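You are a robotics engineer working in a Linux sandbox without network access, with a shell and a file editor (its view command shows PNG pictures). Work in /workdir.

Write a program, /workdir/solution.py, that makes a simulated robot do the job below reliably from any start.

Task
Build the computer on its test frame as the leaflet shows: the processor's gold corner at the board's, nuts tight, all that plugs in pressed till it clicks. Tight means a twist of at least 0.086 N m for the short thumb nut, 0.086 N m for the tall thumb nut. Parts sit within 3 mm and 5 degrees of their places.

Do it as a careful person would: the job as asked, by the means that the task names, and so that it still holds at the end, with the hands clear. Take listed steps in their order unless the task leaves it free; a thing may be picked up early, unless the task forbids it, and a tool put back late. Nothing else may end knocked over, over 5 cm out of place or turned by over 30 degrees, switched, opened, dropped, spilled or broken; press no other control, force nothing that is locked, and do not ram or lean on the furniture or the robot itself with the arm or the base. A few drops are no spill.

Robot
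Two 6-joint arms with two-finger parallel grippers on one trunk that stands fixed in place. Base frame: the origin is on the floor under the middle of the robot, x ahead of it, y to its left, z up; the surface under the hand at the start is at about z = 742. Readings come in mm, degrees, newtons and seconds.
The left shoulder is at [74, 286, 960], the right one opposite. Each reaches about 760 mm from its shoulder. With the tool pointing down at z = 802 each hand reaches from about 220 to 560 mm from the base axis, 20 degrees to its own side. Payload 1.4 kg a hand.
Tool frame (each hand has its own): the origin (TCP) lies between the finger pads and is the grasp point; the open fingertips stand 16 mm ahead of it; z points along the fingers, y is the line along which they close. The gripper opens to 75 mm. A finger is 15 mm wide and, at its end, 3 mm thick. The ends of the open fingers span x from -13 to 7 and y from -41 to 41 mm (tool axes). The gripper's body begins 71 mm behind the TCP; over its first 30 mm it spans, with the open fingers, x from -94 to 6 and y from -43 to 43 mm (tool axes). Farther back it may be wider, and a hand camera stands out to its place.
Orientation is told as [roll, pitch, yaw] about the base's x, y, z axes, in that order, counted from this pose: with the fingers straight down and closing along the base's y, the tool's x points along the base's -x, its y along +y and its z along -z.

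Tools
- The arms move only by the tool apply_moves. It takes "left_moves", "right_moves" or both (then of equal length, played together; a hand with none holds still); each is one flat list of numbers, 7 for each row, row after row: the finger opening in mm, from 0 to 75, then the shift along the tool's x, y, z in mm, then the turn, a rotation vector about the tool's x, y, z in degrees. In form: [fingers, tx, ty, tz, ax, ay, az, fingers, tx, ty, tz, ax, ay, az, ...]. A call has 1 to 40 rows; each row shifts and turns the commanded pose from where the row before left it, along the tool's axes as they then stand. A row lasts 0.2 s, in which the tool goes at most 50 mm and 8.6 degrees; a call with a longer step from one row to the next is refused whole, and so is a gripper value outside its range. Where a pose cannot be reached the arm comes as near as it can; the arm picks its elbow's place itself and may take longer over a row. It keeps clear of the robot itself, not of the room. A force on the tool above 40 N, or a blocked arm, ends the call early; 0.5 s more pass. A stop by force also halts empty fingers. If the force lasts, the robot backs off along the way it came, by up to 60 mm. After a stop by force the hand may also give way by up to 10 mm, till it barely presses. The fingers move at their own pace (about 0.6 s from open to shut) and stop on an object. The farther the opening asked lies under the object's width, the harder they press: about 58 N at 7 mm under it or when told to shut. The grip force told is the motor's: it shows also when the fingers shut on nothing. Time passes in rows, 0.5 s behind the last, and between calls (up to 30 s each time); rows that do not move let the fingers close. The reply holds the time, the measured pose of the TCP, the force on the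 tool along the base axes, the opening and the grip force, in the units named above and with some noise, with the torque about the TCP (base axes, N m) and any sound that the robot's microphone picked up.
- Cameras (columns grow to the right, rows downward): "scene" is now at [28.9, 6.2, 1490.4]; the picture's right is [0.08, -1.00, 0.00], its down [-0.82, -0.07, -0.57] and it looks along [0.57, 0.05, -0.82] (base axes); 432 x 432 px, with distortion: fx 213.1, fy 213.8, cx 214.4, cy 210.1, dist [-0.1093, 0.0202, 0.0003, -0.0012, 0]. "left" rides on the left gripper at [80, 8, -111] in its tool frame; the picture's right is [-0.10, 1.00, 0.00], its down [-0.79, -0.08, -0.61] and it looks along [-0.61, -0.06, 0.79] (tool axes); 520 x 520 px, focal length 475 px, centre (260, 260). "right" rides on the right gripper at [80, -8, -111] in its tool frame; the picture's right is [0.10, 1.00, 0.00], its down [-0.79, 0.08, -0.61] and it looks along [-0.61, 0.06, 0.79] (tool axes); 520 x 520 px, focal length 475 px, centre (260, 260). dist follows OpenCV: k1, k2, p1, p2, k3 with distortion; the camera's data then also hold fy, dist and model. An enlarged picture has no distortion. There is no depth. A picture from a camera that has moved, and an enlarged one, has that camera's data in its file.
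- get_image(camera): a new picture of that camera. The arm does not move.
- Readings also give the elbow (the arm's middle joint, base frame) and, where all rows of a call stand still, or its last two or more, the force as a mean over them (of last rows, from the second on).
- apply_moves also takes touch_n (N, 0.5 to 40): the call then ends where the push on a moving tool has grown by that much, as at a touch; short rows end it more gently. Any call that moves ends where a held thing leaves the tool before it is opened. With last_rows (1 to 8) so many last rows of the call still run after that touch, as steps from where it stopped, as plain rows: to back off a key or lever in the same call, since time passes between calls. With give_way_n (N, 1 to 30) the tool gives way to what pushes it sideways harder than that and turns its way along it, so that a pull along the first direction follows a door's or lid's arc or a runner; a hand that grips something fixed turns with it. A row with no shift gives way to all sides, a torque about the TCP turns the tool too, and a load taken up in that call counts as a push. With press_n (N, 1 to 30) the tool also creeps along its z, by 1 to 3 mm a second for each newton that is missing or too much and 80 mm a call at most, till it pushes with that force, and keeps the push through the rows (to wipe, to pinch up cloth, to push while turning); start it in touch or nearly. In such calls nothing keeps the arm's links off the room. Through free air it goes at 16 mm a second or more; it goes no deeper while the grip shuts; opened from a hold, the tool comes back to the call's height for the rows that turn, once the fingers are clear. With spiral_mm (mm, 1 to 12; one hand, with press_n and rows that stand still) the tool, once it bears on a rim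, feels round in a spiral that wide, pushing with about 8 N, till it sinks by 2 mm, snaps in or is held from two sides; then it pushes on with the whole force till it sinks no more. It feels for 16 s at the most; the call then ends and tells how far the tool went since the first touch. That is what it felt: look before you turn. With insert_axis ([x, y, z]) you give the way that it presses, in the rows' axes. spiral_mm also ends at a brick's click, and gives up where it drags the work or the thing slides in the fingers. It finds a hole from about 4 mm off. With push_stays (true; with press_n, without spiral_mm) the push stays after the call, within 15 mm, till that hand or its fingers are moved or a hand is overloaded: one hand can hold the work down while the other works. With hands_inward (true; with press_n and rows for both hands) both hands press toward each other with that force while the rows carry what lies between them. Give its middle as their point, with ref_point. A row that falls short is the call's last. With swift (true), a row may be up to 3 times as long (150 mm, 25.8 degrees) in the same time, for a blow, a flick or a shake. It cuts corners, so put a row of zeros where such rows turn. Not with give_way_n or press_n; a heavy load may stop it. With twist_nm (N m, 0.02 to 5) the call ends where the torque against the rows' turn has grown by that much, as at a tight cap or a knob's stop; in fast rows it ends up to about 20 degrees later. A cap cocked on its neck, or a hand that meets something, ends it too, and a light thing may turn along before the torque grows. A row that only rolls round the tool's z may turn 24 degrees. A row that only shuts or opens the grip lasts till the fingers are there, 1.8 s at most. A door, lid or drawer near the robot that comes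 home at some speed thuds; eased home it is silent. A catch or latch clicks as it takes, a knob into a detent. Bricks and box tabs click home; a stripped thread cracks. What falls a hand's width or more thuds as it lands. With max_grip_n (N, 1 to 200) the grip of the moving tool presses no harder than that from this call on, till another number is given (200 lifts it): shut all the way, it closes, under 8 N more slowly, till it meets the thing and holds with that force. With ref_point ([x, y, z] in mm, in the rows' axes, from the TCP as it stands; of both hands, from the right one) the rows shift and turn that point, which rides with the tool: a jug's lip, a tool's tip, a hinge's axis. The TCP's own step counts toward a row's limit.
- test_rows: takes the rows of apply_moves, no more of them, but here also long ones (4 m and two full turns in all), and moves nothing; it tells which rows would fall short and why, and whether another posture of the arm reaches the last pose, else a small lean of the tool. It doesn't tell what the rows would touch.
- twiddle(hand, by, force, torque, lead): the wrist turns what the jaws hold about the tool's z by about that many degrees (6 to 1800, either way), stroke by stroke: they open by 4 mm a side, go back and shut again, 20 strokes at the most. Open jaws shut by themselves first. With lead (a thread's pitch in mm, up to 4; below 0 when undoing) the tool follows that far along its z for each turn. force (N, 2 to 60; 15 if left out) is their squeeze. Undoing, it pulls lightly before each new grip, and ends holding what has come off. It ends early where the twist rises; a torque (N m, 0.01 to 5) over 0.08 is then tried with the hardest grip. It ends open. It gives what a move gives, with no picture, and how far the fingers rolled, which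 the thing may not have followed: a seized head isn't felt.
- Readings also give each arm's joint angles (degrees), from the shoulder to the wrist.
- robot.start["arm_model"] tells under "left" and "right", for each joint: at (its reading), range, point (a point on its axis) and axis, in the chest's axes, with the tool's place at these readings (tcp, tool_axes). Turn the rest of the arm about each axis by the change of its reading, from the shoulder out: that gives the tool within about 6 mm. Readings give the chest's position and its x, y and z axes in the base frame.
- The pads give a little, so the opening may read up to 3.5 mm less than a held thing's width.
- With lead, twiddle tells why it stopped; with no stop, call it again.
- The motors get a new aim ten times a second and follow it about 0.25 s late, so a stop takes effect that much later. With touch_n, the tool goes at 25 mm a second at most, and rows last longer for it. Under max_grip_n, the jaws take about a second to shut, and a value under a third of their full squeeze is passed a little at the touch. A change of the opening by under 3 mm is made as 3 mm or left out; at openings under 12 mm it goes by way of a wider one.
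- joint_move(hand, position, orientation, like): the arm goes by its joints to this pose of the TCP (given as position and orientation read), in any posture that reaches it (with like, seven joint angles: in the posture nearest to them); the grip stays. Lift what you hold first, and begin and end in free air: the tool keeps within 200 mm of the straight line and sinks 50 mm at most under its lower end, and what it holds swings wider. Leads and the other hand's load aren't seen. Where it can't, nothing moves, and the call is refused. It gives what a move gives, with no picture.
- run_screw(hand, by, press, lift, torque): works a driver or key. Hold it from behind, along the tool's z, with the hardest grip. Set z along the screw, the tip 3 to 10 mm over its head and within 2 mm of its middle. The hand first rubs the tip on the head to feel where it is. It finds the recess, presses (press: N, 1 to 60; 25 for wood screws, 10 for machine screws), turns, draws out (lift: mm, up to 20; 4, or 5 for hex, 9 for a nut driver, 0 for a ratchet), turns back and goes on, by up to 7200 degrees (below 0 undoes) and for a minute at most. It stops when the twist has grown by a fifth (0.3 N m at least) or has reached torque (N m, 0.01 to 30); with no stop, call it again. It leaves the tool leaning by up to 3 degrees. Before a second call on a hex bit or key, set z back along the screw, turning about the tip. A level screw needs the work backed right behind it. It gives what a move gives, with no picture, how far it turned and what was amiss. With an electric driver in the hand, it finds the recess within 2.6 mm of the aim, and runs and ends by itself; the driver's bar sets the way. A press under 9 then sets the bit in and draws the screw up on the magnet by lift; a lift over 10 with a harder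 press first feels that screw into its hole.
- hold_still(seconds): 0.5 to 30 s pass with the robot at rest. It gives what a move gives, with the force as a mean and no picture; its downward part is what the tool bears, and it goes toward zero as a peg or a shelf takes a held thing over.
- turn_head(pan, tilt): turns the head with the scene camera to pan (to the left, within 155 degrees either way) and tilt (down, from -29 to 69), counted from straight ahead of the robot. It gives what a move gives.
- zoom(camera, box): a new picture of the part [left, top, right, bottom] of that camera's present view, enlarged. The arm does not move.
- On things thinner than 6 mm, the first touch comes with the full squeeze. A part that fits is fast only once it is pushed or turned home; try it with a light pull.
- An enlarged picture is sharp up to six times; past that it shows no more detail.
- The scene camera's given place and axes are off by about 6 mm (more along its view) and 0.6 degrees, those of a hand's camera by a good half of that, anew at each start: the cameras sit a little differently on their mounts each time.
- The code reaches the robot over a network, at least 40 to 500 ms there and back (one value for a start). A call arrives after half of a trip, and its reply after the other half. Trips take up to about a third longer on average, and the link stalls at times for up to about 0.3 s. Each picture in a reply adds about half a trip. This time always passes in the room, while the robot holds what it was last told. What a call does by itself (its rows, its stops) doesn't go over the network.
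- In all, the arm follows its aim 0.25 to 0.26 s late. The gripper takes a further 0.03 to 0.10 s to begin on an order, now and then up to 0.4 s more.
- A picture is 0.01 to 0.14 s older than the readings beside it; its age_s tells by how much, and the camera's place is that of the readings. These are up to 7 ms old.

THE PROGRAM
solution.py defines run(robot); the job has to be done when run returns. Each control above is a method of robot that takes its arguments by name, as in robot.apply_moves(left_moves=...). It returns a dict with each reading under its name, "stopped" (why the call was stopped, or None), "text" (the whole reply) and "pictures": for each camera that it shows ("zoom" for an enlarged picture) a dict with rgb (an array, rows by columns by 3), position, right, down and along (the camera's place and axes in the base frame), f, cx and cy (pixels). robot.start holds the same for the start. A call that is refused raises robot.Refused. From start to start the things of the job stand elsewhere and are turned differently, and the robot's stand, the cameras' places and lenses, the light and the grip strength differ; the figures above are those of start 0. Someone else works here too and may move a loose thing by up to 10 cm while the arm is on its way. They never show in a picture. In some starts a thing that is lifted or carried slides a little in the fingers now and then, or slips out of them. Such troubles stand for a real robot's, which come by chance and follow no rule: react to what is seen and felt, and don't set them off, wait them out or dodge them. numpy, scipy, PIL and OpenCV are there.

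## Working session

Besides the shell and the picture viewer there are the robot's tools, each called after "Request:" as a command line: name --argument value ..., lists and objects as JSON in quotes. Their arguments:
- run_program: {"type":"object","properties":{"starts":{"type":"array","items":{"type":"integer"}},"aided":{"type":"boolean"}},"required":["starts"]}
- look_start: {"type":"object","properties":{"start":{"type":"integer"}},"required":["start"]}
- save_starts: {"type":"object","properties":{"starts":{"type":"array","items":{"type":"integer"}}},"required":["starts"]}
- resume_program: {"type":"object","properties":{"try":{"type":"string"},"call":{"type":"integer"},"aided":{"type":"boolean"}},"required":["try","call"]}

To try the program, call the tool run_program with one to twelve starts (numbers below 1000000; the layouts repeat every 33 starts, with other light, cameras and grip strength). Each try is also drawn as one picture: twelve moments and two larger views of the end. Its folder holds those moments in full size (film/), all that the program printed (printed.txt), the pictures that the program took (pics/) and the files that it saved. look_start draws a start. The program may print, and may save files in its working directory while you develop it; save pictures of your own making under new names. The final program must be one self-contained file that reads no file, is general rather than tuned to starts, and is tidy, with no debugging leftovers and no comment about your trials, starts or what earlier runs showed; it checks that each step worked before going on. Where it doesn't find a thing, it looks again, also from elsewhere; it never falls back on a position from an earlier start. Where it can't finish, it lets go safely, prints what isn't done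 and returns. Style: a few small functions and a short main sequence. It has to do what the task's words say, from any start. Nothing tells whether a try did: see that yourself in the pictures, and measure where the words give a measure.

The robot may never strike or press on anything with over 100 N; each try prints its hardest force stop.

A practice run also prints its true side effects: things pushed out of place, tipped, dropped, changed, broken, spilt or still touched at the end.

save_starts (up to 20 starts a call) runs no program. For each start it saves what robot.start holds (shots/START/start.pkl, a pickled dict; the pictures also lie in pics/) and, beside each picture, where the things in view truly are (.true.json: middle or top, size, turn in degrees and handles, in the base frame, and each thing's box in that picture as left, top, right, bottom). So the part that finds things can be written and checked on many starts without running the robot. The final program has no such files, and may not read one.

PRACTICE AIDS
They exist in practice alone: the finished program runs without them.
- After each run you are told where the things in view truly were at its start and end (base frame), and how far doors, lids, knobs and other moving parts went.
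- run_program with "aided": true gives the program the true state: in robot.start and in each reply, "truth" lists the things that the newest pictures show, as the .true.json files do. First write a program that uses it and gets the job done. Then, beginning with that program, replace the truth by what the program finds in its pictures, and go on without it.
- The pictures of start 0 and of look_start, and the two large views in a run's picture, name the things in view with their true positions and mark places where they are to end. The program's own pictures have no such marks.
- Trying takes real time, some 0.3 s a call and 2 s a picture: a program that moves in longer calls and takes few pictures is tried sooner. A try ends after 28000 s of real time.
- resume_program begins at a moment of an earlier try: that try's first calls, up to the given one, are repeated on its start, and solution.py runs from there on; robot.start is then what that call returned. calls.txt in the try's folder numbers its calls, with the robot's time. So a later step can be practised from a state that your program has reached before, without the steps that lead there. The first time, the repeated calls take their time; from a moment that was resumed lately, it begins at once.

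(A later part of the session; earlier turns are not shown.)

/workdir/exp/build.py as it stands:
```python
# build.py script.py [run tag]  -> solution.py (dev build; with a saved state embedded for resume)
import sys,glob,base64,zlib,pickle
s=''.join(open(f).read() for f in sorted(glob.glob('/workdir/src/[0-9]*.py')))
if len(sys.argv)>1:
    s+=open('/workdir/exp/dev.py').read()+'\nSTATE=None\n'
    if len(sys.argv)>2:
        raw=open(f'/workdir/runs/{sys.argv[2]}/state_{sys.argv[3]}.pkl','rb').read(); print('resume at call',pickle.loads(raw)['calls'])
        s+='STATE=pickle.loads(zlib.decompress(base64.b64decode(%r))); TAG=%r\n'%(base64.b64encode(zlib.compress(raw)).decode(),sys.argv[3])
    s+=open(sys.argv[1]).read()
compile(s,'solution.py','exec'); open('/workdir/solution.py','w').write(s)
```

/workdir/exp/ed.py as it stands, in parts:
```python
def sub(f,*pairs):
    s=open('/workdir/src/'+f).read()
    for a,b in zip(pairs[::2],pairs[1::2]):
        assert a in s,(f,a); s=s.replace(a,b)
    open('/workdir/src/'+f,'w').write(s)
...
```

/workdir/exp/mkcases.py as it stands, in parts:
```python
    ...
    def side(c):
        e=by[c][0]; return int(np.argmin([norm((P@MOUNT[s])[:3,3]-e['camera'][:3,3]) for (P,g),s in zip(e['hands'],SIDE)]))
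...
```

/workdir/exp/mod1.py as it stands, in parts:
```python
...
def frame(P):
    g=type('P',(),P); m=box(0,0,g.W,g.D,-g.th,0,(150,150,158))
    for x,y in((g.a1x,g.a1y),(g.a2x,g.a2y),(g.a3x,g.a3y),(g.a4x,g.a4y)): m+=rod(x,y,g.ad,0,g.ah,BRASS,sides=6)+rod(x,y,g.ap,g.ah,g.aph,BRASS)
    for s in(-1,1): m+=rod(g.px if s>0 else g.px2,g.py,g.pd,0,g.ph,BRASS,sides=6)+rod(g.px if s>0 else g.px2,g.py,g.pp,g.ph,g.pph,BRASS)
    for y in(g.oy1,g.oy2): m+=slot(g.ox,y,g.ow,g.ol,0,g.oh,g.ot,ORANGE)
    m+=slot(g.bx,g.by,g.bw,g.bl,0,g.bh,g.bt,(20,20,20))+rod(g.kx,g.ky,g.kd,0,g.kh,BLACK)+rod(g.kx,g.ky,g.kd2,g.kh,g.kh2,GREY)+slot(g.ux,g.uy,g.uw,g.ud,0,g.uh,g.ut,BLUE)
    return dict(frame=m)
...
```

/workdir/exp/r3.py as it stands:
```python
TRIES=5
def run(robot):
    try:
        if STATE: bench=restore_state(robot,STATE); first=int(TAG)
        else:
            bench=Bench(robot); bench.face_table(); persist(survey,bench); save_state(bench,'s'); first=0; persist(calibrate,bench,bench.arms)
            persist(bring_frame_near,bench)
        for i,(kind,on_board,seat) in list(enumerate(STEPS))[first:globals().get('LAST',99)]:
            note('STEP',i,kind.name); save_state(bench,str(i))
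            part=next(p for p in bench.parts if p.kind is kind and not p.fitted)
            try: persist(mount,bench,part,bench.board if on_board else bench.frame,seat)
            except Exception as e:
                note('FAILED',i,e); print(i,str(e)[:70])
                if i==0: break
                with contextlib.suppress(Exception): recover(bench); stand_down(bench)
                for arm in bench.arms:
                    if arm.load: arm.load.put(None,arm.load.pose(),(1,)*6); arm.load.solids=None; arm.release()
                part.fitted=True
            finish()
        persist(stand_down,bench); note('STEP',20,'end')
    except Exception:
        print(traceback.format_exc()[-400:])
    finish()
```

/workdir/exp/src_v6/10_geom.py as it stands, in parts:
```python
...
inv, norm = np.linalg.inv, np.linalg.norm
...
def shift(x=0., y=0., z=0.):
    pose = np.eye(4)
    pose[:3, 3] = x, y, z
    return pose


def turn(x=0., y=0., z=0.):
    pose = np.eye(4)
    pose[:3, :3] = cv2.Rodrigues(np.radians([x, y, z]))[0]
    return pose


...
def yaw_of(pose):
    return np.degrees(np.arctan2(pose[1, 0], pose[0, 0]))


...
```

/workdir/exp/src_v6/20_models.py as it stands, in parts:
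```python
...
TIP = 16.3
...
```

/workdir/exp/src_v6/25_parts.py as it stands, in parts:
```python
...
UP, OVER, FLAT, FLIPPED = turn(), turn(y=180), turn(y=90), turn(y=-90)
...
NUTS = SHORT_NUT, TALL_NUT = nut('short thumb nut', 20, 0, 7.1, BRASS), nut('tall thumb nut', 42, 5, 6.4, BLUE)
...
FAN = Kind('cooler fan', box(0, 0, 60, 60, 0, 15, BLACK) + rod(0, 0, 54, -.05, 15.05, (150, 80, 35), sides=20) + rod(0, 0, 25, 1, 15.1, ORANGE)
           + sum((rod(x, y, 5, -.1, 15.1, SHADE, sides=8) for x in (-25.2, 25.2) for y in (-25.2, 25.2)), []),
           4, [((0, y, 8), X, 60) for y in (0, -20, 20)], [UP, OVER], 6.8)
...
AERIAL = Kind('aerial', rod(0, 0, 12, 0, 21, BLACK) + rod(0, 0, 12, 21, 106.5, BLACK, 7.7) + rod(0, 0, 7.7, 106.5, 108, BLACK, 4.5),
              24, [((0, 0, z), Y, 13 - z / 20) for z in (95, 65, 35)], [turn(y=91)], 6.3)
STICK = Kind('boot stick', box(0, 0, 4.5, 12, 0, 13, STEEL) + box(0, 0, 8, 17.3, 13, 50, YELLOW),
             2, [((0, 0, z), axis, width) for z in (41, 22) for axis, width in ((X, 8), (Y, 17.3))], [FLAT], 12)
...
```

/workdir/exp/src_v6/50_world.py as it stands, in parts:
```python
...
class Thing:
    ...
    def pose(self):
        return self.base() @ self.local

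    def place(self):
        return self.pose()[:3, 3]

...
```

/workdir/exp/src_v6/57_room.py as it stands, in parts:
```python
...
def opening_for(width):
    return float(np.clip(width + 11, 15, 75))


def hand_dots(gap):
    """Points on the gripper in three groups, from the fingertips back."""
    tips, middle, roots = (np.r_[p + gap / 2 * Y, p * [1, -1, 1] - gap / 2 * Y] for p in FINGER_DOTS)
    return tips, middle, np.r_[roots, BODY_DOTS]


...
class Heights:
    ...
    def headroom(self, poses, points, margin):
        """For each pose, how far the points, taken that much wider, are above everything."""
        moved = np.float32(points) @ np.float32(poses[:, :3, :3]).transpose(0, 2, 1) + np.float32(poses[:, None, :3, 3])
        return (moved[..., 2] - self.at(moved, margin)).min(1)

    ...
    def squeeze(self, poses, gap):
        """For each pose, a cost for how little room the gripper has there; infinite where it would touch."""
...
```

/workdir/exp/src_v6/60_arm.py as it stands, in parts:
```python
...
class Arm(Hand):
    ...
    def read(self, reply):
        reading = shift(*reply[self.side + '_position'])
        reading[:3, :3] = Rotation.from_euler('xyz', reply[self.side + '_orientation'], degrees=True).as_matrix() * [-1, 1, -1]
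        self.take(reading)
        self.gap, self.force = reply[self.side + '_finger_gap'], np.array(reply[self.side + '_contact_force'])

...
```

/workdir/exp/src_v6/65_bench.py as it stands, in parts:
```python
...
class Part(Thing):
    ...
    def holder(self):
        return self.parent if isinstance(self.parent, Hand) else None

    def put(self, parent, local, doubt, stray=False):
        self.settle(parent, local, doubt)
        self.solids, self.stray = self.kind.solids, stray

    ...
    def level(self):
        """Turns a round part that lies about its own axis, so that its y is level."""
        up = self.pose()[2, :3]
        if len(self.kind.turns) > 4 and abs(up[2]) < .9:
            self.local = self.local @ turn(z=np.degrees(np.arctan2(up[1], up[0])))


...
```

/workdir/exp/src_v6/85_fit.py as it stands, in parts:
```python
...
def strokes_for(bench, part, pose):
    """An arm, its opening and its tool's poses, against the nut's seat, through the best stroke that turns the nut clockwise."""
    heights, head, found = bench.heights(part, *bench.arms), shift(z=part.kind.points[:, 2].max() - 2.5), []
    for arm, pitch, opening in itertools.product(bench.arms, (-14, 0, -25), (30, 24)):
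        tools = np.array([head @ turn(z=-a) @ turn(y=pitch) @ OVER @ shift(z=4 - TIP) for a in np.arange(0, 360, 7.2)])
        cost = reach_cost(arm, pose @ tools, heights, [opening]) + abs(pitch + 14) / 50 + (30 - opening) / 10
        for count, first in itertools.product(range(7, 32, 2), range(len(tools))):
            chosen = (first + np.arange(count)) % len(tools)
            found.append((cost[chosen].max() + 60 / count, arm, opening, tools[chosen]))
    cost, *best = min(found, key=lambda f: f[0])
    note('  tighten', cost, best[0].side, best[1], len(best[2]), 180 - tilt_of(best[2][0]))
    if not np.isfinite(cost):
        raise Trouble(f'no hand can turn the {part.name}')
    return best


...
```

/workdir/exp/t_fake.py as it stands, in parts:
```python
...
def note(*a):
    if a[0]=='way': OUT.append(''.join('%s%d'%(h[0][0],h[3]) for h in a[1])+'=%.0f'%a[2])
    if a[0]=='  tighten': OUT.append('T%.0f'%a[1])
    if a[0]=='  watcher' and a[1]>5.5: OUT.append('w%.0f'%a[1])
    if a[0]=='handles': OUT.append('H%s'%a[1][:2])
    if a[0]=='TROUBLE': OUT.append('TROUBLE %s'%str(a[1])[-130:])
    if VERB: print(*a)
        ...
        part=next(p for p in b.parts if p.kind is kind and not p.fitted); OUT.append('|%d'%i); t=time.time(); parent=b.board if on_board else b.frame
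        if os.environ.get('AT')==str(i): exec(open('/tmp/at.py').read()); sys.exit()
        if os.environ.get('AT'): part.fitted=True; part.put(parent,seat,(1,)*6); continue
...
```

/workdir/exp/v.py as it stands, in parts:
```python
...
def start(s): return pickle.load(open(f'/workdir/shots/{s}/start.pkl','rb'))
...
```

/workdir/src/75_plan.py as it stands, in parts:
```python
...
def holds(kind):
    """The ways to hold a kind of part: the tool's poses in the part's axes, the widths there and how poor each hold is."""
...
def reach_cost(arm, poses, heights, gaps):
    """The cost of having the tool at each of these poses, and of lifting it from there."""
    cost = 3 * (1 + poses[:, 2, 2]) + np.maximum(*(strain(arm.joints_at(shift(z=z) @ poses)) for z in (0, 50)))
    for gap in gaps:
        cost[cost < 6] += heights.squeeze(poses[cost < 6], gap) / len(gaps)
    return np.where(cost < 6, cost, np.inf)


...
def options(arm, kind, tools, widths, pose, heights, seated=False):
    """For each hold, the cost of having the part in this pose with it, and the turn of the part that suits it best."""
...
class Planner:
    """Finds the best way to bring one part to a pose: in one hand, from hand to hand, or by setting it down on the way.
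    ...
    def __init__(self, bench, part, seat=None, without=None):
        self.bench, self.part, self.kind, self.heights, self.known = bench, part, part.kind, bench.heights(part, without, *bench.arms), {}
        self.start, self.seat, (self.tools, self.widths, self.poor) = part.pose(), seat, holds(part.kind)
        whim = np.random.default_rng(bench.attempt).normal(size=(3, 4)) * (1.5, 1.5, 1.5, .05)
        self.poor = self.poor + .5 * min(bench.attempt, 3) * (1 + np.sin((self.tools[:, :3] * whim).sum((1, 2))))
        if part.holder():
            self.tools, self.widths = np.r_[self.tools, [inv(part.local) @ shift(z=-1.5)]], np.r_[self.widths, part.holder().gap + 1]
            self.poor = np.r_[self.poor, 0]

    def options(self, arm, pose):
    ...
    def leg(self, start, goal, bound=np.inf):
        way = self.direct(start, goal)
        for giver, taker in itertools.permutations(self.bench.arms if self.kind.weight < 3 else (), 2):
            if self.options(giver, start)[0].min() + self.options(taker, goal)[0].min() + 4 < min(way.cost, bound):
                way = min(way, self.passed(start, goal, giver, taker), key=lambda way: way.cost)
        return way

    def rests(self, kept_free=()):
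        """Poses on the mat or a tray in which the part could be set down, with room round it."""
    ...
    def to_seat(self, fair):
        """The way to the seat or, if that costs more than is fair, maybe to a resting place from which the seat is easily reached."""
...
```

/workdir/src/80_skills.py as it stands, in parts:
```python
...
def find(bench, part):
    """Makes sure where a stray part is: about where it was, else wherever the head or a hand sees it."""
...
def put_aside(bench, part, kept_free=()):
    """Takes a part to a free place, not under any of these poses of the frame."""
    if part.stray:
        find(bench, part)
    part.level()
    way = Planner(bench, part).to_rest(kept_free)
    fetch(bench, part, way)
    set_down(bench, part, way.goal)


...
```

```bash
cd /workdir && cat > /tmp/at.py <<'EOF'
goal=parent.pose()@seat
print('frame',b.frame.pose()[:3,3],yaw_of(b.frame.pose()),'seat',goal[:3,3],'table',b.table.place())
P=Planner(b,part,goal)
for arm in b.arms: print(arm.side,'start',P.options(arm,P.start)[0].min(),'seat',P.options(arm,goal)[0].min())
w=P.leg(P.start,goal); print(w.cost)
if kind in NUTS:
    try: print(strokes_for(b,part,goal)[:2])
    except Trouble as e: print(e)
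EOF
(AT=17 python exp/t_fake.py 2 & AT=1 python exp/t_fake.py 14; wait) 2>&1 | tail -20
```

```text
frame [368.26  22.91 748.92] 83.7825067724019 seat [476.05 113.87 748.92] table [147. 431. 742.]
left start 0.3101372339681413 seat 1.2383137286637134
right start inf seat inf
1.6956343054028753
frame [462.    41.44 748.95] 179.78041327455776 seat [575.6 -38.7 763.4] table [302. 419. 742.]
left start 0.6327014082198126 seat 1.887920620501375
right start 7.122237199973908 seat 1.2595827317133725
10.083293024839163
no hand can turn the short thumb nut
```

```bash
cd /workdir && cat exp/v.py | head -20; ls -la /tmp/fk*.txt | head -30; for s in 12 13 15 16 17 18 19; do tail -n 2 /tmp/fk$s.txt | cut -c1-400; done
```

```text
# offline helpers on top of the src files
import sys,pickle,glob,time,json,os
sys.path.insert(0,'/workdir/exp')
for _f in sorted(glob.glob('/workdir/src/[1-8]*.py')): exec(compile(open(_f).read(),_f,'exec'))
np.set_printoptions(precision=2,suppress=True,linewidth=200)
def load(run): return pickle.load(open(f'/workdir/runs/{run}/log.pkl','rb'))
def start(s): return pickle.load(open(f'/workdir/shots/{s}/start.pkl','rb'))
def pose_rpy(p,o):
    M=shift(*p); M[:3,:3]=Rotation.from_euler('xyz',o,degrees=True).as_matrix()@np.diag([-1.,1,-1]); return M
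def logviews(run):
    out=[]
    for i,e in enumerate(load(run)):
        if e['name'] in('get_image','zoom') and e['args']['camera']!='scene':
            v=View(list(e['r']['pictures'].values())[0]); v.side=e['args']['camera']; s=e['state']; v.raw=list(e['r']['pictures'].values())[0]['rgb']
            v.gap=s[v.side+'_finger_gap']; v.q=np.array(s[v.side+'_joint angles'])[[0,1,3,4,5,6]]; v.i=i; v.zoomed=e['name']=='zoom'; v.run=run
            v.key=(run,out[-1].key[1] if v.zoomed else i); out.append(v)
    return out
def synth(v,scene,step=1):
    u=np.stack(np.meshgrid(np.arange(0,v.size[0],step),np.arange(0,v.size[1],step)),-1).astype(float)
    return cast(v,scene,u.reshape(-1,2))[2].reshape(u.shape[0],-1,3).clip(0,255).astype(np.uint8)
-rw-r--r-- 1 agent agent 234 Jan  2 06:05 /tmp/fk0.txt
-rw-r--r-- 1 agent agent 225 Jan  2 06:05 /tmp/fk1.txt
-rw-r--r-- 1 agent agent 251 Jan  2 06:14 /tmp/fk10.txt
-rw-r--r-- 1 agent agent 240 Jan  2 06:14 /tmp/fk11.txt
-rw-r--r-- 1 agent agent 232 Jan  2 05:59 /tmp/fk12.txt
-rw-r--r-- 1 agent agent 231 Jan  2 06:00 /tmp/fk13.txt
-rw-r--r-- 1 agent agent 408 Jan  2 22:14 /tmp/fk14.txt
-rw-r--r-- 1 agent agent 244 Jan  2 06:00 /tmp/fk15.txt
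-rw-r--r-- 1 agent agent 248 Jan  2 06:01 /tmp/fk16.txt
-rw-r--r-- 1 agent agent 310 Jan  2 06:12 /tmp/fk17.txt
-rw-r--r-- 1 agent agent 219 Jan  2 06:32 /tmp/fk18.txt
-rw-r--r-- 1 agent agent 238 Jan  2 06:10 /tmp/fk19.txt
-rw-r--r-- 1 agent agent 408 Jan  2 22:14 /tmp/fk2.txt
-rw-r--r-- 1 agent agent 232 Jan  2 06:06 /tmp/fk3.txt
-rw-r--r-- 1 agent agent 231 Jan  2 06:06 /tmp/fk4.txt
-rw-r--r-- 1 agent agent 227 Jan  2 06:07 /tmp/fk5.txt
-rw-r--r-- 1 agent agent 223 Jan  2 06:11 /tmp/fk6.txt
-rw-r--r-- 1 agent agent 226 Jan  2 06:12 /tmp/fk7.txt
-rw-r--r-- 1 agent agent 237 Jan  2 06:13 /tmp/fk8.txt
-rw-r--r-- 1 agent agent 236 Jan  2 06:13 /tmp/fk9.txt
12 H[-74.  12.]|0 l10=4|1 l10r90=9 T3|2 l1=9 l50=6 T3|3 l0=3|4 l14r90=9 w6|5 l0=1|6 l5=1|7 r5=1|8 r15=1|9 r0=1|10 l46=5 T3|11 l15r86=7 w6 T3|12 r5=1|13 r5=1|14 r45=3|15 r40=2|16 r35=2|17 r50=9|18 r35=2 w6|19 r55=10 sim 1479 cpu 46

13 H[-14.  42.]|0 l10=4|1 l15=9 l30=6 T3|2 l5=9 l5r90=9 T3|3 l0=4|4 r4l89=9|5 l0=1|6 l5=1|7 r5=1|8 r15=1|9 r5=1|10 l1=8 l45=4 T3|11 l40=4 T3|12 r5=1|13 r5=1|14 r50=3|15 r40=3|16 r25=2|17 r45=5|18 r20=1|19 r60l45=9 sim 1582 cpu 59

15 H[-74.  30.]|0 l5=6|1 l17r117=9 T3|2 l0=7 l40=4 w6 T3|3 l0=4|4 l10r80=11|5 l0=1|6 l5=1|7 r15=1|8 r30=2|9 r20=1|10 l7r113=6 T3|11 l35=4 T3|12 l5=1|13 r15=1|14 r55=4|15 r50=7|16 r35=2|17 l0r90=12 l0r125=6|18 r30=2|19 r60l45=9 sim 1644 cpu 64

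16 H[-56. -24.]|0 l10=4|1 l4r94=9 T3|2 l3=8 l40=4 T2|3 l0=4 w6|4 l7r88=10|5 l20=2|6 l10=1|7 r15=1|8 r10=1|9 r5=1|10 l25=3 T3|11 l18r106=9 T3|12 r10=2|13 r10l90=17 l20r90=8|14 r5=1|15 r25=1|16 r25=3|17 l10=1 w6|18 r35=2|19 r35=2 w6 sim 1623 cpu 52

17 H[-146.   24.]|0 l25=7|1 l0=8 l5r90=15 T3|2 l28=3 T2|3 l0=3|4 l0=13 l0=12 TROUBLE the beeper does not come to hand l5r83=10 (51s)|5 l0=1|6 l0=1|7 r50=5|8 r20=1|9 r30=2|10 l40=4 T3|11 l3r122=5 T3|12 l25=2|13 r20l90=17 r20l90=7|14 r15=1|15 r40=4|16 r40=3|17 l5=1|18 r50=10 r1l112=5|19 r40=3 sim 1906 cpu 119

18 H[-56.   6.]|0 l10=4|1 l45=6 T3|2 l5=9 l5r95=8 T3|3 l0=4|4 r25l125=12|5 l5=1|6 l0=1|7 r5=1|8 r0=1|9 r5=1|10 r40=5 T3|11 l1r116=6 T3|12 r5=5|13 r15=1|14 r0=0|15 r0=1|16 r10=1|17 l5=3|18 r30=2|19 r5=1 sim 1540 cpu 61

19 H[-164.   36.]|0 l25=12 l20=3|1 l3r102=8 T3|2 l20r105=9 T3|3 l15=4|4 r30l175=8|5 l15=1|6 l35=3|7 r0=1|8 r5=1|9 r0=1|10 l0=1 T2|11 l3r93=5 T3|12 r0=1|13 r55l45=9|14 r15=1|15 r25=4 w6|16 r30=3|17 l10=3|18 r30=2|19 r35=3 sim 1715 cpu 63
```

```bash
cd /workdir && cat > /tmp/at.py <<'EOF'
goal=parent.pose()@seat
print('frame',b.frame.pose()[:3,3],yaw_of(b.frame.pose()),'seat',goal[:3,3],'table',b.table.place())
heights, head = b.heights(part, *b.arms), shift(z=part.kind.points[:, 2].max() - 2.5)
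for arm,pitch in itertools.product(b.arms,(0,-14,-25,-32,14,25)):
    tools = np.array([head @ turn(z=-a) @ turn(y=pitch) @ OVER @ shift(z=4 - TIP) for a in np.arange(0, 360, 7.2)])
    c=reach_cost(arm,goal@tools,heights,[]); d=heights.squeeze(goal@tools,24)
    f=lambda c:''.join('.' if not np.isfinite(v) else str(min(int(v),9)) for v in c)
    print(arm.side[0],pitch,f(c),f(d))
EOF
AT=1 python exp/t_fake.py 14 2>&1 | tail -20; ls runs | grep -E "start(14|2)$"; grep -h "tighten\|handles" runs/02[3-6]_start14/trace.txt | cut -c1-200
```

```text
frame [462.    41.44 748.95] 179.78041327455776 seat [575.6 -38.7 763.4] table [302. 419. 742.]
l 0 .................................................. 00000000000000000000000000000000000000000000000000
l -14 .................................................. 00000000000000000000000000000000000000000000000000
l -25 .................................................. 00000000000000000000000000000000000000000000000000
l -32 .................................................. 00000000000000000000000000000000000000000000000000
l 14 .................................................. .........00000000000000000000000000000000002......
l 25 .................................................. .........1000000000000000000000000000000001.......
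r 0 .................................................. 00000000000000000000000000000000000000000000000000
r -14 .................................................. 00000000000000000000000000000000000000000000000000
r -25 ...................211113......................... 00000000000000000000000000000000000000000000000000
r -32 ...............10000000000013..................... 00000000000000000000000000000000000000000000000000
r 14 .................................................. .........00000000000000000000000000000000002......
r 25 ......................................2........... .........1000000000000000000000000000000001.......
006_start2
009_start2
014_start2
023_start2
024_start14
025_start14
025_start2
026_start2
29 t74 handles [-152.  -12.    0.] [(np.float64(8.5), array([  6.5, -79.2,  20.8]), 25), (np.float64(10.5), array([142.6, 100.1,  22.2]), 5)]
56 t139 handles [-68.  90.   0.] [(np.float64(8.5), array([ 12.1, -72.3,  21.3]), 20), (np.float64(10.5), array([144. , 102.9,  22.1]), 10)]
198 t371   tighten 5.88 right 30 13 25.0
364 t661   tighten 2.62 left 30 29 14.0
826 t1495   tighten 4.01 right 30 21 25.0
962 t1774   tighten 3.52 left 30 23 14.0
```

```bash
cd /workdir && cat > /tmp/at2.py <<'EOF'
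goal=parent.pose()@seat
print('frame',b.frame.pose()[:3,3],yaw_of(b.frame.pose()),'seat',goal[:3,3],'table',b.table.place(), part.place())
P=Planner(b,part,goal)
for arm in b.arms: print(arm.side,'start',P.options(arm,P.start)[0].min(),'seat',P.options(arm,goal)[0].min())
w=P.leg(P.start,goal); print(w.cost)
for p in b.parts: print(p.name,p.fitted,p.place(),p.parent and p.parent.name)
EOF
sed -i "s|^        if os.environ.get('AT')==str(i)|        if os.environ.get('AT2')==str(i): exec(open('/tmp/at2.py').read()); sys.exit()\n&|" exp/t_fake.py; AT2=17 python exp/t_fake.py 2 2>&1 | tail -30
```

```text
frame [368.26  22.91 748.92] 83.7825067724019 seat [476.05 113.87 748.92] table [147. 431. 742.] [389.03 301.   751.04]
left start 0.7119560397193718 seat 1.2383137286637134
right start inf seat inf
inf
main board True [359.69 -15.19 763.42] frame
processor True [372.62  -4.53 766.82] main board
boot stick False [389.03 301.   751.04] None
wireless card True [317.24 -32.69 763.83] main board
coin cell True [431.2  -41.09 763.41] main board
memory module True [366.43 -62.29 763.82] main board
memory module True [379.24  55.31 763.82] main board
graphics card True [358.97 -93.77 763.82] main board
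solid state drive True [329.9  105.65 748.93] frame
solid state drive True [413.6   96.53 748.92] frame
aerial False [ 531.68 -291.33  748.02] right tray
aerial False [ 531.99 -346.33  748.03] right tray
power supply True [377.27 150.79 748.93] frame
cooler fan True [372.62  -4.53 798.92] main board
finned cooler True [372.62  -4.53 771.42] main board
tall thumb nut True [327.89   0.35 773.63] main board
tall thumb nut True [417.36  -9.4  773.62] main board
short thumb nut True [276.7  -81.69 763.43] frame
short thumb nut True [441.12  21.31 763.42] frame
beeper True [322.63  35.22 765.23] main board
```

```bash
cd /workdir && cat > /tmp/at.py <<'EOF'
for p in b.parts:
    if p.kind in (AERIAL,): pass
part.put(None,shift(389,301,748)@STICK.rests[0],(1,)*6); 
part.local=shift(z=-b.heights(part,b.chest,*b.arms).headroom(part.pose()[None],part.kind.feet,0)[0])@part.pose()
goal=parent.pose()@seat
for i in range(3):
    P=Planner(b,part,goal)
    print('at',part.place(),yaw_of(part.pose()))
    for arm in b.arms: print(arm.side,'start',P.options(arm,P.start)[0].min(),'seat',P.options(arm,goal)[0].min())
    print('leg',P.leg(P.start,goal).cost)
    w=P.to_seat(10); print(w.cost,[h.arm.side for h in w.holds],w.goal[:3,3])
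    part.local=shift(z=-1)@w.goal
EOF
AT=17 python exp/t_fake.py 2 2>&1 | tail -20; grep -n "r5=\|put_aside" /tmp/fk2.txt | head -3
```

```text
at [364.   301.   752.07] 0.0
left start 0.671592544497705 seat 1.2383137286637134
right start inf seat inf
leg inf
11.9948219077853 ['left'] [324.32 283.32 752.07]
at [324.32 283.32 751.07] 44.99999999999999
left start 0.7349568634012169 seat 1.2383137286637134
right start inf seat inf
leg inf
12.058186226688811 ['left'] [324.32 283.32 752.07]
at [324.32 283.32 751.07] 44.99999999999999
left start 0.7349568634012169 seat 1.2383137286637134
right start inf seat inf
leg inf
12.058186226688811 ['left'] [324.32 283.32 752.07]
1:2 H[-56.   0.]|0 l0=2|1 l1=12 l40r85=9 T3 (21s)|2 l55=5 T3|3 l20=10 l0=3 (17s)|4 r6l101=9|5 l0=1|6 l15=2|7 r0=1|8 r10=1|9 r5=3|10 l28=4 T2|11 l5=1 T3|12 r15=6 r0=1 (16s)|13 r0l90=13 r5l90=6 (20s)|14 r40=2|15 r15=1|16 r25=3|17 l0=12 TROUBLE the boot stick does not come to hand l0=12 TROUBLE the boot stick does not come to hand TROUBLE the boot stick is not in sight (36s)|18 r5=1|19 r25=2 sim 2082 cpu 171
```

```bash
cd /workdir && cat > /tmp/e.py <<'EOF'
exec(open('/workdir/exp/ed.py').read())
sub('75_plan.py',"""        if part.holder():
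            self.tools, self.widths = np.r_""","""        if not part.parent:
            self.start = shift(z=np.clip(-self.heights.headroom(self.start[None], self.kind.feet, -2)[0], 0, 2.5)) @ self.start
        elif part.holder():
            self.tools, self.widths = np.r_""")
sub('80_skills.py',"""    if part.stray:
        find(bench, part)
    part.level()
    way = Planner(bench, part).to_rest""","""    note('aside', part.name)
    if part.stray:
        find(bench, part)
    part.level()
    way = Planner(bench, part).to_rest""")
sub('85_fit.py',"(-14, 0, -25), (30, 24)","(-14, 0, -25, -32), (30, 24)")
EOF
python /tmp/e.py
sed -i "s|^    if a\[0\]=='handles'|    if a[0] in('aside','shove'): OUT.append('%s(%s)'%(a[0],str(a[1])[:10]))\n&|" exp/t_fake.py
(time W=900 bash exp/fk.sh 2 14) 2>&1 | tail -12
```

```text
2 H[-56.   0.]|0 l0=2|1 l1=12 l40r100=8 T3 (22s)|2 l55=5 T3|3 aside(boot stick) l20=10 l0=2 (17s)|4 r6l101=9|5 l0=1|6 l15=2|7 r0=1|8 r10=1|9 r5=3|10 l28=4 T2|11 l5=1 T3|12 aside(power supp) r15=6 r0=1 (16s)|13 r0l90=13 r5l90=6 (21s)|14 r40=2|15 r15=1|16 r25=3|17 l0=12 r45l90=9|18 r5=1|19 r25=2 sim 1844 cpu 150
14 aside(beeper) H[-62.  90.] H[-2.  0.]|0 l15=5|1 l20r120=10 T7|2 l17r128=10 T3|3 l10=3|4 r20l84=8|5 l25=2|6 l15=1|7 r45=6|8 r20=1|9 r25=2|10 l20=1 T4|11 l24r110=6 T3|12 r35=3|13 r15l90=23 r0l90=16 (29s)|14 r15=1|15 r40=2|16 r40=4|17 l5=2|18 r40=4|19 r40=3 sim 1817 cpu 144

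real	2m31.466s
user	4m33.856s
sys	0m4.754s
```

```bash
cd /workdir && grep -h "STEP\| way \|TROUBLE" runs/026_start2/trace.txt | cut -c1-200 | head -70; cat > /tmp/at.py <<'EOF'
goal=parent.pose()@seat
print(part.pose(), [ (p.name,p.place()) for p in b.parts if p.solids and not p.fitted and norm(p.place()-part.place())<250])
P=Planner(b,part,goal)
for arm in b.arms: print(arm.side,'start',P.options(arm,P.start)[0].min(),'seat',P.options(arm,goal)[0].min())
tools,widths,poor=holds(kind); arm=b.arms[kind is FAN]
poses=(P.start@kind.turns[:,None]@tools).reshape(-1,4,4); poses=poses[poses[:,2,2]<-.5]
c=reach_cost(arm,poses,P.heights,[]); print(len(poses),np.isfinite(c).sum())
for k in np.argsort(c)[:int(np.isfinite(c).sum())][::8]:
    print(poses[k][:3,2],poses[k][:3,1],c[k],[ [float('%.1f'%P.heights.headroom(poses[k][None],pts,m)[0]) for pts,m in zip(hand_dots(g),(1.3,2.5,4))] for g in (opening_for(widths[0]),widths[0])])
EOF
AT=3 python exp/t_fake.py 2 2>&1 | tail -40
```

```text
[ 0.01  0.82 -0.57] [ 1.   -0.01  0.  ] 1.4156475789566032 [[-79.4, -78.9, -78.7], [-78.9, -78.9, -78.7]]
[ 0.01  0.82 -0.57] [ 1.   -0.01  0.  ] 1.4167015173362731 [[-78.8, -78.7, -77.3], [-78.7, -78.7, -77.3]]
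[-0.01 -0.42 -0.91] [-1.    0.01 -0.  ] 1.4414620085327918 [[-79.6, -80.0, -77.1], [-79.6, -80.0, -77.1]]
[-0.82  0.01 -0.57] [0.01 1.   0.  ] 1.474528272217173 [[0.4, -35.0, -75.1], [0.4, -22.2, -75.1]]
[ 0.09 -0.   -1.  ] [0.01 1.   0.  ] 1.4933853735643772 [[7.0, 34.9, -139.8], [7.0, 34.9, -139.8]]
[-0.01 -0.82 -0.57] [-1.    0.01 -0.  ] 1.4996068668168188 [[-79.9, -79.6, -77.4], [-79.4, -79.6, -77.4]]
[-0.01 -0.82 -0.57] [-1.    0.01 -0.  ] 1.5095999004662197 [[-78.8, -78.7, -77.3], [-78.7, -78.7, -77.3]]
[ 0.09 -0.   -1.  ] [0.01 1.   0.  ] 1.6342319245810737 [[-1.2, 26.7, -148.0], [-1.2, 26.7, -148.0]]
[-0.01 -0.87 -0.5 ] [-1.    0.01 -0.  ] 1.691548477397389 [[-79.3, -79.9, -79.2], [-78.9, -79.9, -79.2]]
[-0.   -0.34 -0.94] [-1.    0.01 -0.  ] 1.7410801255836699 [[-79.9, -76.2, -60.5], [-79.9, -76.2, -60.5]]
[ 0.  0. -1.] [ 1.   -0.01  0.  ] 1.7854351771967516 [[-79.8, -65.3, -30.0], [-78.9, -65.3, -30.0]]
[-0.87  0.01 -0.5 ] [0.01 1.   0.  ] 1.8231242525226263 [[-2.7, -43.3, -84.2], [-2.7, -43.3, -84.2]]
[-0.87  0.01 -0.5 ] [0.01 1.   0.  ] 1.8657464978963416 [[-1.2, -41.8, -82.7], [-1.2, -29.0, -82.7]]
[ 0.  0. -1.] [ 1.   -0.01  0.  ] 1.920020396816955 [[-79.0, -69.5, -34.2], [-79.0, -69.5, -34.2]]
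[ 0.  0. -1.] [ 1.   -0.01  0.  ] 2.154616418403826 [[-79.6, -76.5, -41.2], [-79.3, -76.5, -41.2]]
[-0.   -0.26 -0.97] [-1.    0.01 -0.  ] 2.5910695690213283 [[-79.9, -75.9, -55.0], [-79.9, -75.9, -55.0]]
[-0.   -0.09 -1.  ] [ 1.   -0.01  0.  ] 2.7367128731877064 [[-79.7, -67.3, -31.1], [-79.3, -67.3, -31.1]]
[ 0.    0.26 -0.97] [-1.    0.01 -0.  ] 2.858438024215935 [[-79.8, -69.1, -34.1], [-78.4, -69.1, -34.1]]
[ 0.    0.34 -0.94] [-1.    0.01 -0.  ] 2.922845667523202 [[-79.9, -74.2, -40.1], [-79.9, -74.2, -40.1]]
[ 0.    0.34 -0.94] [-1.    0.01 -0.  ] 2.9523976809122807 [[-79.6, -70.4, -36.3], [-79.1, -70.4, -36.3]]
[-0.01 -0.57 -0.82] [ 1.   -0.01  0.  ] 3.062541803539791 [[-79.8, -74.6, -55.8], [-79.8, -74.6, -55.8]]
[ 0.    0.26 -0.97] [-1.    0.01 -0.  ] 3.159307136577882 [[-80.0, -73.0, -37.9], [-80.0, -73.0, -37.9]]
[ 0.    0.26 -0.97] [-1.    0.01 -0.  ] 3.41329001307259 [[-79.8, -75.9, -40.8], [-79.8, -75.9, -40.8]]
[-0.   -0.17 -0.98] [-1.    0.01 -0.  ] 3.6074610445435975 [[-80.0, -72.0, -46.1], [-79.3, -72.0, -46.1]]
[ 0.    0.17 -0.98] [-1.    0.01 -0.  ] 3.75523657360692 [[-79.6, -67.2, -31.4], [-77.7, -67.2, -31.4]]
[ 0.    0.17 -0.98] [-1.    0.01 -0.  ] 3.844349297032056 [[-79.9, -68.0, -32.2], [-78.5, -68.0, -32.2]]
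[-0.   -0.17 -0.98] [ 1.   -0.01  0.  ] 3.9494940601475683 [[-79.8, -68.2, -32.4], [-78.7, -68.2, -32.4]]
[-0.01 -0.5  -0.87] [ 1.   -0.01  0.  ] 4.053060603471277 [[-79.9, -74.5, -45.2], [-79.9, -74.5, -45.2]]
[ 0.17 -0.   -0.98] [0.01 1.   0.  ] 4.187116979176597 [[7.2, 34.8, -148.6], [7.2, 34.8, -148.6]]
[ 0.    0.17 -0.98] [-1.    0.01 -0.  ] 4.36089363952051 [[-79.9, -71.9, -36.2], [-79.7, -71.9, -36.2]]
[-0.   -0.17 -0.98] [-1.    0.01 -0.  ] 4.605581546254691 [[-80.0, -78.7, -55.9], [-79.8, -78.7, -55.9]]
[ 0.17 -0.   -0.98] [0.01 1.   0.  ] 4.716581006330749 [[1.5, 29.1, -154.3], [1.5, 29.1, -154.3]]
[-0.01 -0.5  -0.87] [ 1.   -0.01  0.  ] 4.8367119506803515 [[-79.9, -79.7, -50.3], [-79.9, -79.7, -50.3]]
[ 0.  0. -1.] [-1.    0.01 -0.  ] 4.958383762024946 [[-79.5, -64.5, -29.2], [-79.5, -64.5, -29.2]]
[ 0.  0. -1.] [-1.    0.01 -0.  ] 5.094753584660758 [[-79.8, -65.3, -30.0], [-78.9, -65.3, -30.0]]
[-0.01 -0.42 -0.91] [ 1.   -0.01  0.  ] 5.214841976853549 [[-80.0, -72.9, -40.0], [-79.6, -72.9, -40.0]]
[ 0.    0.17 -0.98] [-1.    0.01 -0.  ] 5.333536317157144 [[-79.9, -78.0, -42.3], [-79.9, -78.0, -42.3]]
[ 0.    0.17 -0.98] [-1.    0.01 -0.  ] 5.463940310494043 [[-79.9, -78.8, -43.1], [-79.9, -78.8, -43.1]]
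[-0.   -0.26 -0.97] [ 1.   -0.01  0.  ] 5.665187894573286 [[-80.0, -72.2, -37.1], [-80.0, -72.2, -37.1]]
[-0.   -0.34 -0.94] [ 1.   -0.01  0.  ] 5.978898319514263 [[-80.0, -72.3, -38.2], [-79.7, -72.3, -38.2]]
```

```bash
cd /workdir && grep -h "STEP\| way \|TROUBLE" runs/026_start2/trace.txt | cut -c1-170 | head -50; AT=3 python exp/t_fake.py 2 2>&1 | head -8 | cut -c1-600
```

```text
[[  1.     0.01  -0.   190.31]
 [ -0.01   1.    -0.   266.79]
 [  0.     0.     1.   756.05]
 [  0.     0.     0.     1.  ]] [('processor', array([190.31, 266.79, 756.05])), ('boot stick', array([298.3 , 265.44, 748.06])), ('wireless card', array([243.11, 331.13, 748.06])), ('coin cell', array([243.86, 391.13, 748.06])), ('tall thumb nut', array([277.93, 314.04, 754.96])), ('tall thumb nut', array([297.52, 396.62, 758.76])), ('beeper', array([250.71, 119.39, 747.59]))]
left start inf seat 1.1134289529828563
right start inf seat 1.078778426812215
1344 689
[-0.26  0.   -0.97] [0.01 1.   0.  ] 0.3214703083113405 [[9.5, 30.9, -106.3], [9.5, 30.9, -106.3]]
```

```bash
cd /workdir && grep -h "STEP\| way \|TROUBLE" runs/025_start2/trace.txt | cut -c1-190 | sed 's/np.float64//g; s/array//g' | head -50; AT=3 python exp/t_fake.py 2 2>&1 | sed -n '8,26p' | cut -c1-200
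```

```text
53 t130 STEP 0 main board
53 t130 way [('left', (24.0), ([ 9.4, 72.4, 38.2]), 5)] 2.51 [367.4 -16.3 764.6]
83 t182 STEP 1 short thumb nut
90 t204 way [('left', np.int64(16), ([14.2, -0. , 13.8]), 4)] 12.69 [446.  289.  755.9]
115 t252 way [('left', np.int64(10), ([12.3, -0. , -0.6]), 5), ('right', np.int64(16), ([-0. , -0. , 31.3]), 90)] 8.51 [284.4 -82.4 764.1]
219 t477 STEP 2 short thumb nut
244 t531 way [('left', np.int64(20), ([15.7,  4.2, 10. ]), 15)] 12.82 [446.  289.  755.9]
247 t548 TROUBLE the short thumb nut is not as it was
267 t573 way [('left', np.int64(20), ([13.8,  3.7, 10. ]), 15)] 12.38 [446.  289.  755.9]
268 t590 TROUBLE a pose was out of reach
283 t598 way [('left', np.int64(20), ([13.8,  3.7, 10. ]), 15)] 14.7 [461.1 291.9 755.9]
284 t616 TROUBLE a pose was out of reach
312 t674 way [('left', np.int64(20), ([13.8,  3.7, 10. ]), 15)] 11.11 [374. 289. 756.]
314 t697 TROUBLE a pose was out of reach
329 t705 way [('left', np.int64(20), ([13.8,  3.7, 10. ]), 15)] 13.83 [374. 289. 756.]
330 t723 TROUBLE a pose was out of reach
345 t731 STEP 3 processor
345 t731 way [('left', np.int64(37), ([ 2.8,  0. , 18.5]), 10)] 14.51 [390. 307. 748.]
370 t778 way [('left', np.int64(37), ([ 0. ,  0. , 16.7]), 1)] 3.46 [383.8  -7.2 767.6]
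398 t820 STEP 4 beeper
405 t844 way [('left', np.int64(12), ([14.2,  0. , -0.2]), 5), ('right', np.int64(12), ([ 1.4, -2.5, 26.1]), 85)] 9.14 [334.4  32.9 766.2]
409 t865 TROUBLE the beeper is not as it was
429 t896 way [('left', np.int64(12), ([14.1,  0. , -1.5]), 12), ('right', np.int64(12), ([ 0. ,  0. , 26.3]), 88)] 9.96 [334.4  32.9 766.1]
483 t991 STEP 5 wireless card
483 t991 way [('left', (3.3), ([-0. , -1.2, 34.2]), 5)] 1.31 [328.4 -35.2 765.2]
513 t1050 STEP 6 coin cell
513 t1050 way [('left', (3.2), ([-0. , -4.9, 27.4]), 20)] 2.34 [442.2 -44.8 765.1]
545 t1109 STEP 7 memory module
545 t1109 way [('right', (5.9), ([-0. , -0. , 44.3]), 0)] 0.81 [377.1 -65.2 765.1]
574 t1161 STEP 8 memory module
574 t1161 way [('right', (5.9), ([ 0. , -2.5, 42.1]), 10)] 1.23 [391.2  52.2 765.3]
605 t1214 STEP 9 finned cooler
612 t1236 way [('right', np.int64(58), ([  0. , -19.4,  33.2]), 6)] 2.45 [383.8  -7.5 772.2]
640 t1286 STEP 10 tall thumb nut
647 t1310 way [('left', np.int64(16), ([ 0. ,  0. , 46.3]), 0)] 1.01 [339.   -2.  774.4]
738 t1511 STEP 11 tall thumb nut
746 t1533 way [('left', np.int64(16), ([12.4, -0. , 44.1]), 26)] 5.31 [428.3 -13.  774.4]
834 t1735 STEP 12 cooler fan
840 t1751 way [('right', np.int64(60), ([-0. , -5.6, 23.3]), 13)] 9.09 [ 246.  -199.   748.7]
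865 t1800 way [('right', np.int64(60), ([ 0. ,  0. , 22.3]), 0)] 1.46 [383.6  -7.8 799.7]
907 t1874 STEP 13 graphics card
907 t1874 way [('right', (14.5), ([-6.3, -2.8, 72.1]), 10), ('left', (60.0), ([ 9. , 58.6, 38.5]), 90)] 16.8 [ 296.5 -207.   762.1]
952 t1980 way [('left', (60.0), ([ 9. , 58.6, 38.5]), 23), ('right', (14.5), ([-6.3,  0. , 72.3]), 78)] 8.57 [368.6 -97.  765.4]
966 t2016 TROUBLE the fingers missed the graphics card
986 t2046 TROUBLE no way is free to take the graphics card to its seat
999 t2061 TROUBLE no way is free to take the graphics card to its seat
1024 t2121 TROUBLE no way is free to take the graphics card to its seat
1037 t2129 TROUBLE no way is free to take the graphics card to its seat
1037 t2129 FAILED 13 no way is free to take the graphics card to its seat
1049 t2137 STEP 14 power supply
[-0.26  0.   -0.97] [0.01 1.   0.  ] 0.3214703083113405 [[9.5, 30.9, -106.3], [9.5, 30.9, -106.3]]
[-0.26  0.   -0.97] [0.01 1.   0.  ] 0.3279507742019016 [[4.7, 26.1, -111.1], [4.7, 26.1, -111.1]]
[-0.17  0.   -0.98] [0.01 1.   0.  ] 0.34689579162499923 [[9.2, 32.9, -113.3], [9.2, 32.9, -113.3]]
[-0.34  0.   -0.94] [0.01 1.   0.  ] 0.35196783195970527 [[8.0, 26.8, -4.4], [8.0, 26.8, -4.4]]
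[-0.34  0.   -0.94] [0.01 1.   0.  ] 0.35560035646950583 [[3.4, 22.2, -8.9], [3.4, 22.2, -8.9]]
[-0.17  0.   -0.98] [0.01 1.   0.  ] 0.3688887265551095 [[-1.7, 22.1, -124.1], [-1.7, 22.1, -124.1]]
[-0.42  0.01 -0.91] [0.01 1.   0.  ] 0.4214907887462627 [[4.8, 18.6, -16.5], [4.8, 20.9, -16.5]]
[-0.09  0.   -1.  ] [0.01 1.   0.  ] 0.4522146201429064 [[10.8, 36.7, -119.3], [10.8, 36.7, -119.3]]
[-0.09  0.   -1.  ] [0.01 1.   0.  ] 0.46935900721241747 [[5.8, 31.8, -126.7], [5.8, 31.8, -126.7]]
[-0.5   0.01 -0.87] [0.01 1.   0.  ] 0.5262178904564248 [[6.1, 11.4, -24.5], [6.1, 19.3, -24.5]]
[-0.5   0.01 -0.87] [0.01 1.   0.  ] 0.528577268693879 [[0.0, 5.4, -30.6], [0.0, 13.3, -30.6]]
[ 0.    0.34 -0.94] [ 1.   -0.01  0.  ] 0.6018921755818183 [[-79.9, -76.2, -60.5], [-79.9, -76.2, -60.5]]
[ 0.    0.34 -0.94] [ 1.   -0.01  0.  ] 0.6090719335585488 [[-79.8, -78.1, -62.4], [-79.8, -78.1, -62.4]]
[ 0.    0.34 -0.94] [ 1.   -0.01  0.  ] 0.6198975407839902 [[-79.9, -78.9, -65.2], [-79.6, -78.9, -65.2]]
[ 0.01  0.5  -0.87] [ 1.   -0.01  0.  ] 0.6501310233028716 [[-79.9, -79.6, -78.8], [-79.9, -79.6, -78.8]]
[ 0.01  0.5  -0.87] [ 1.   -0.01  0.  ] 0.6583211998495311 [[-79.8, -79.8, -78.0], [-78.2, -79.8, -78.0]]
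[-0.57  0.01 -0.82] [0.01 1.   0.  ] 0.6607184296828065 [[5.6, 2.4, -34.4], [5.6, 15.2, -34.4]]
[ 0.01  0.5  -0.87] [ 1.   -0.01  0.  ] 0.6632859386291776 [[-79.5, -79.4, -77.9], [-79.5, -79.4, -77.9]]
[ 0.    0.26 -0.97] [ 1.   -0.01  0.  ] 0.6896332371145661 [[-79.9, -75.0, -54.1], [-79.9, -75.0, -54.1]]
```

```bash
cd /workdir && python exp/build.py exp/r3.py
```

```text
(no output)
```

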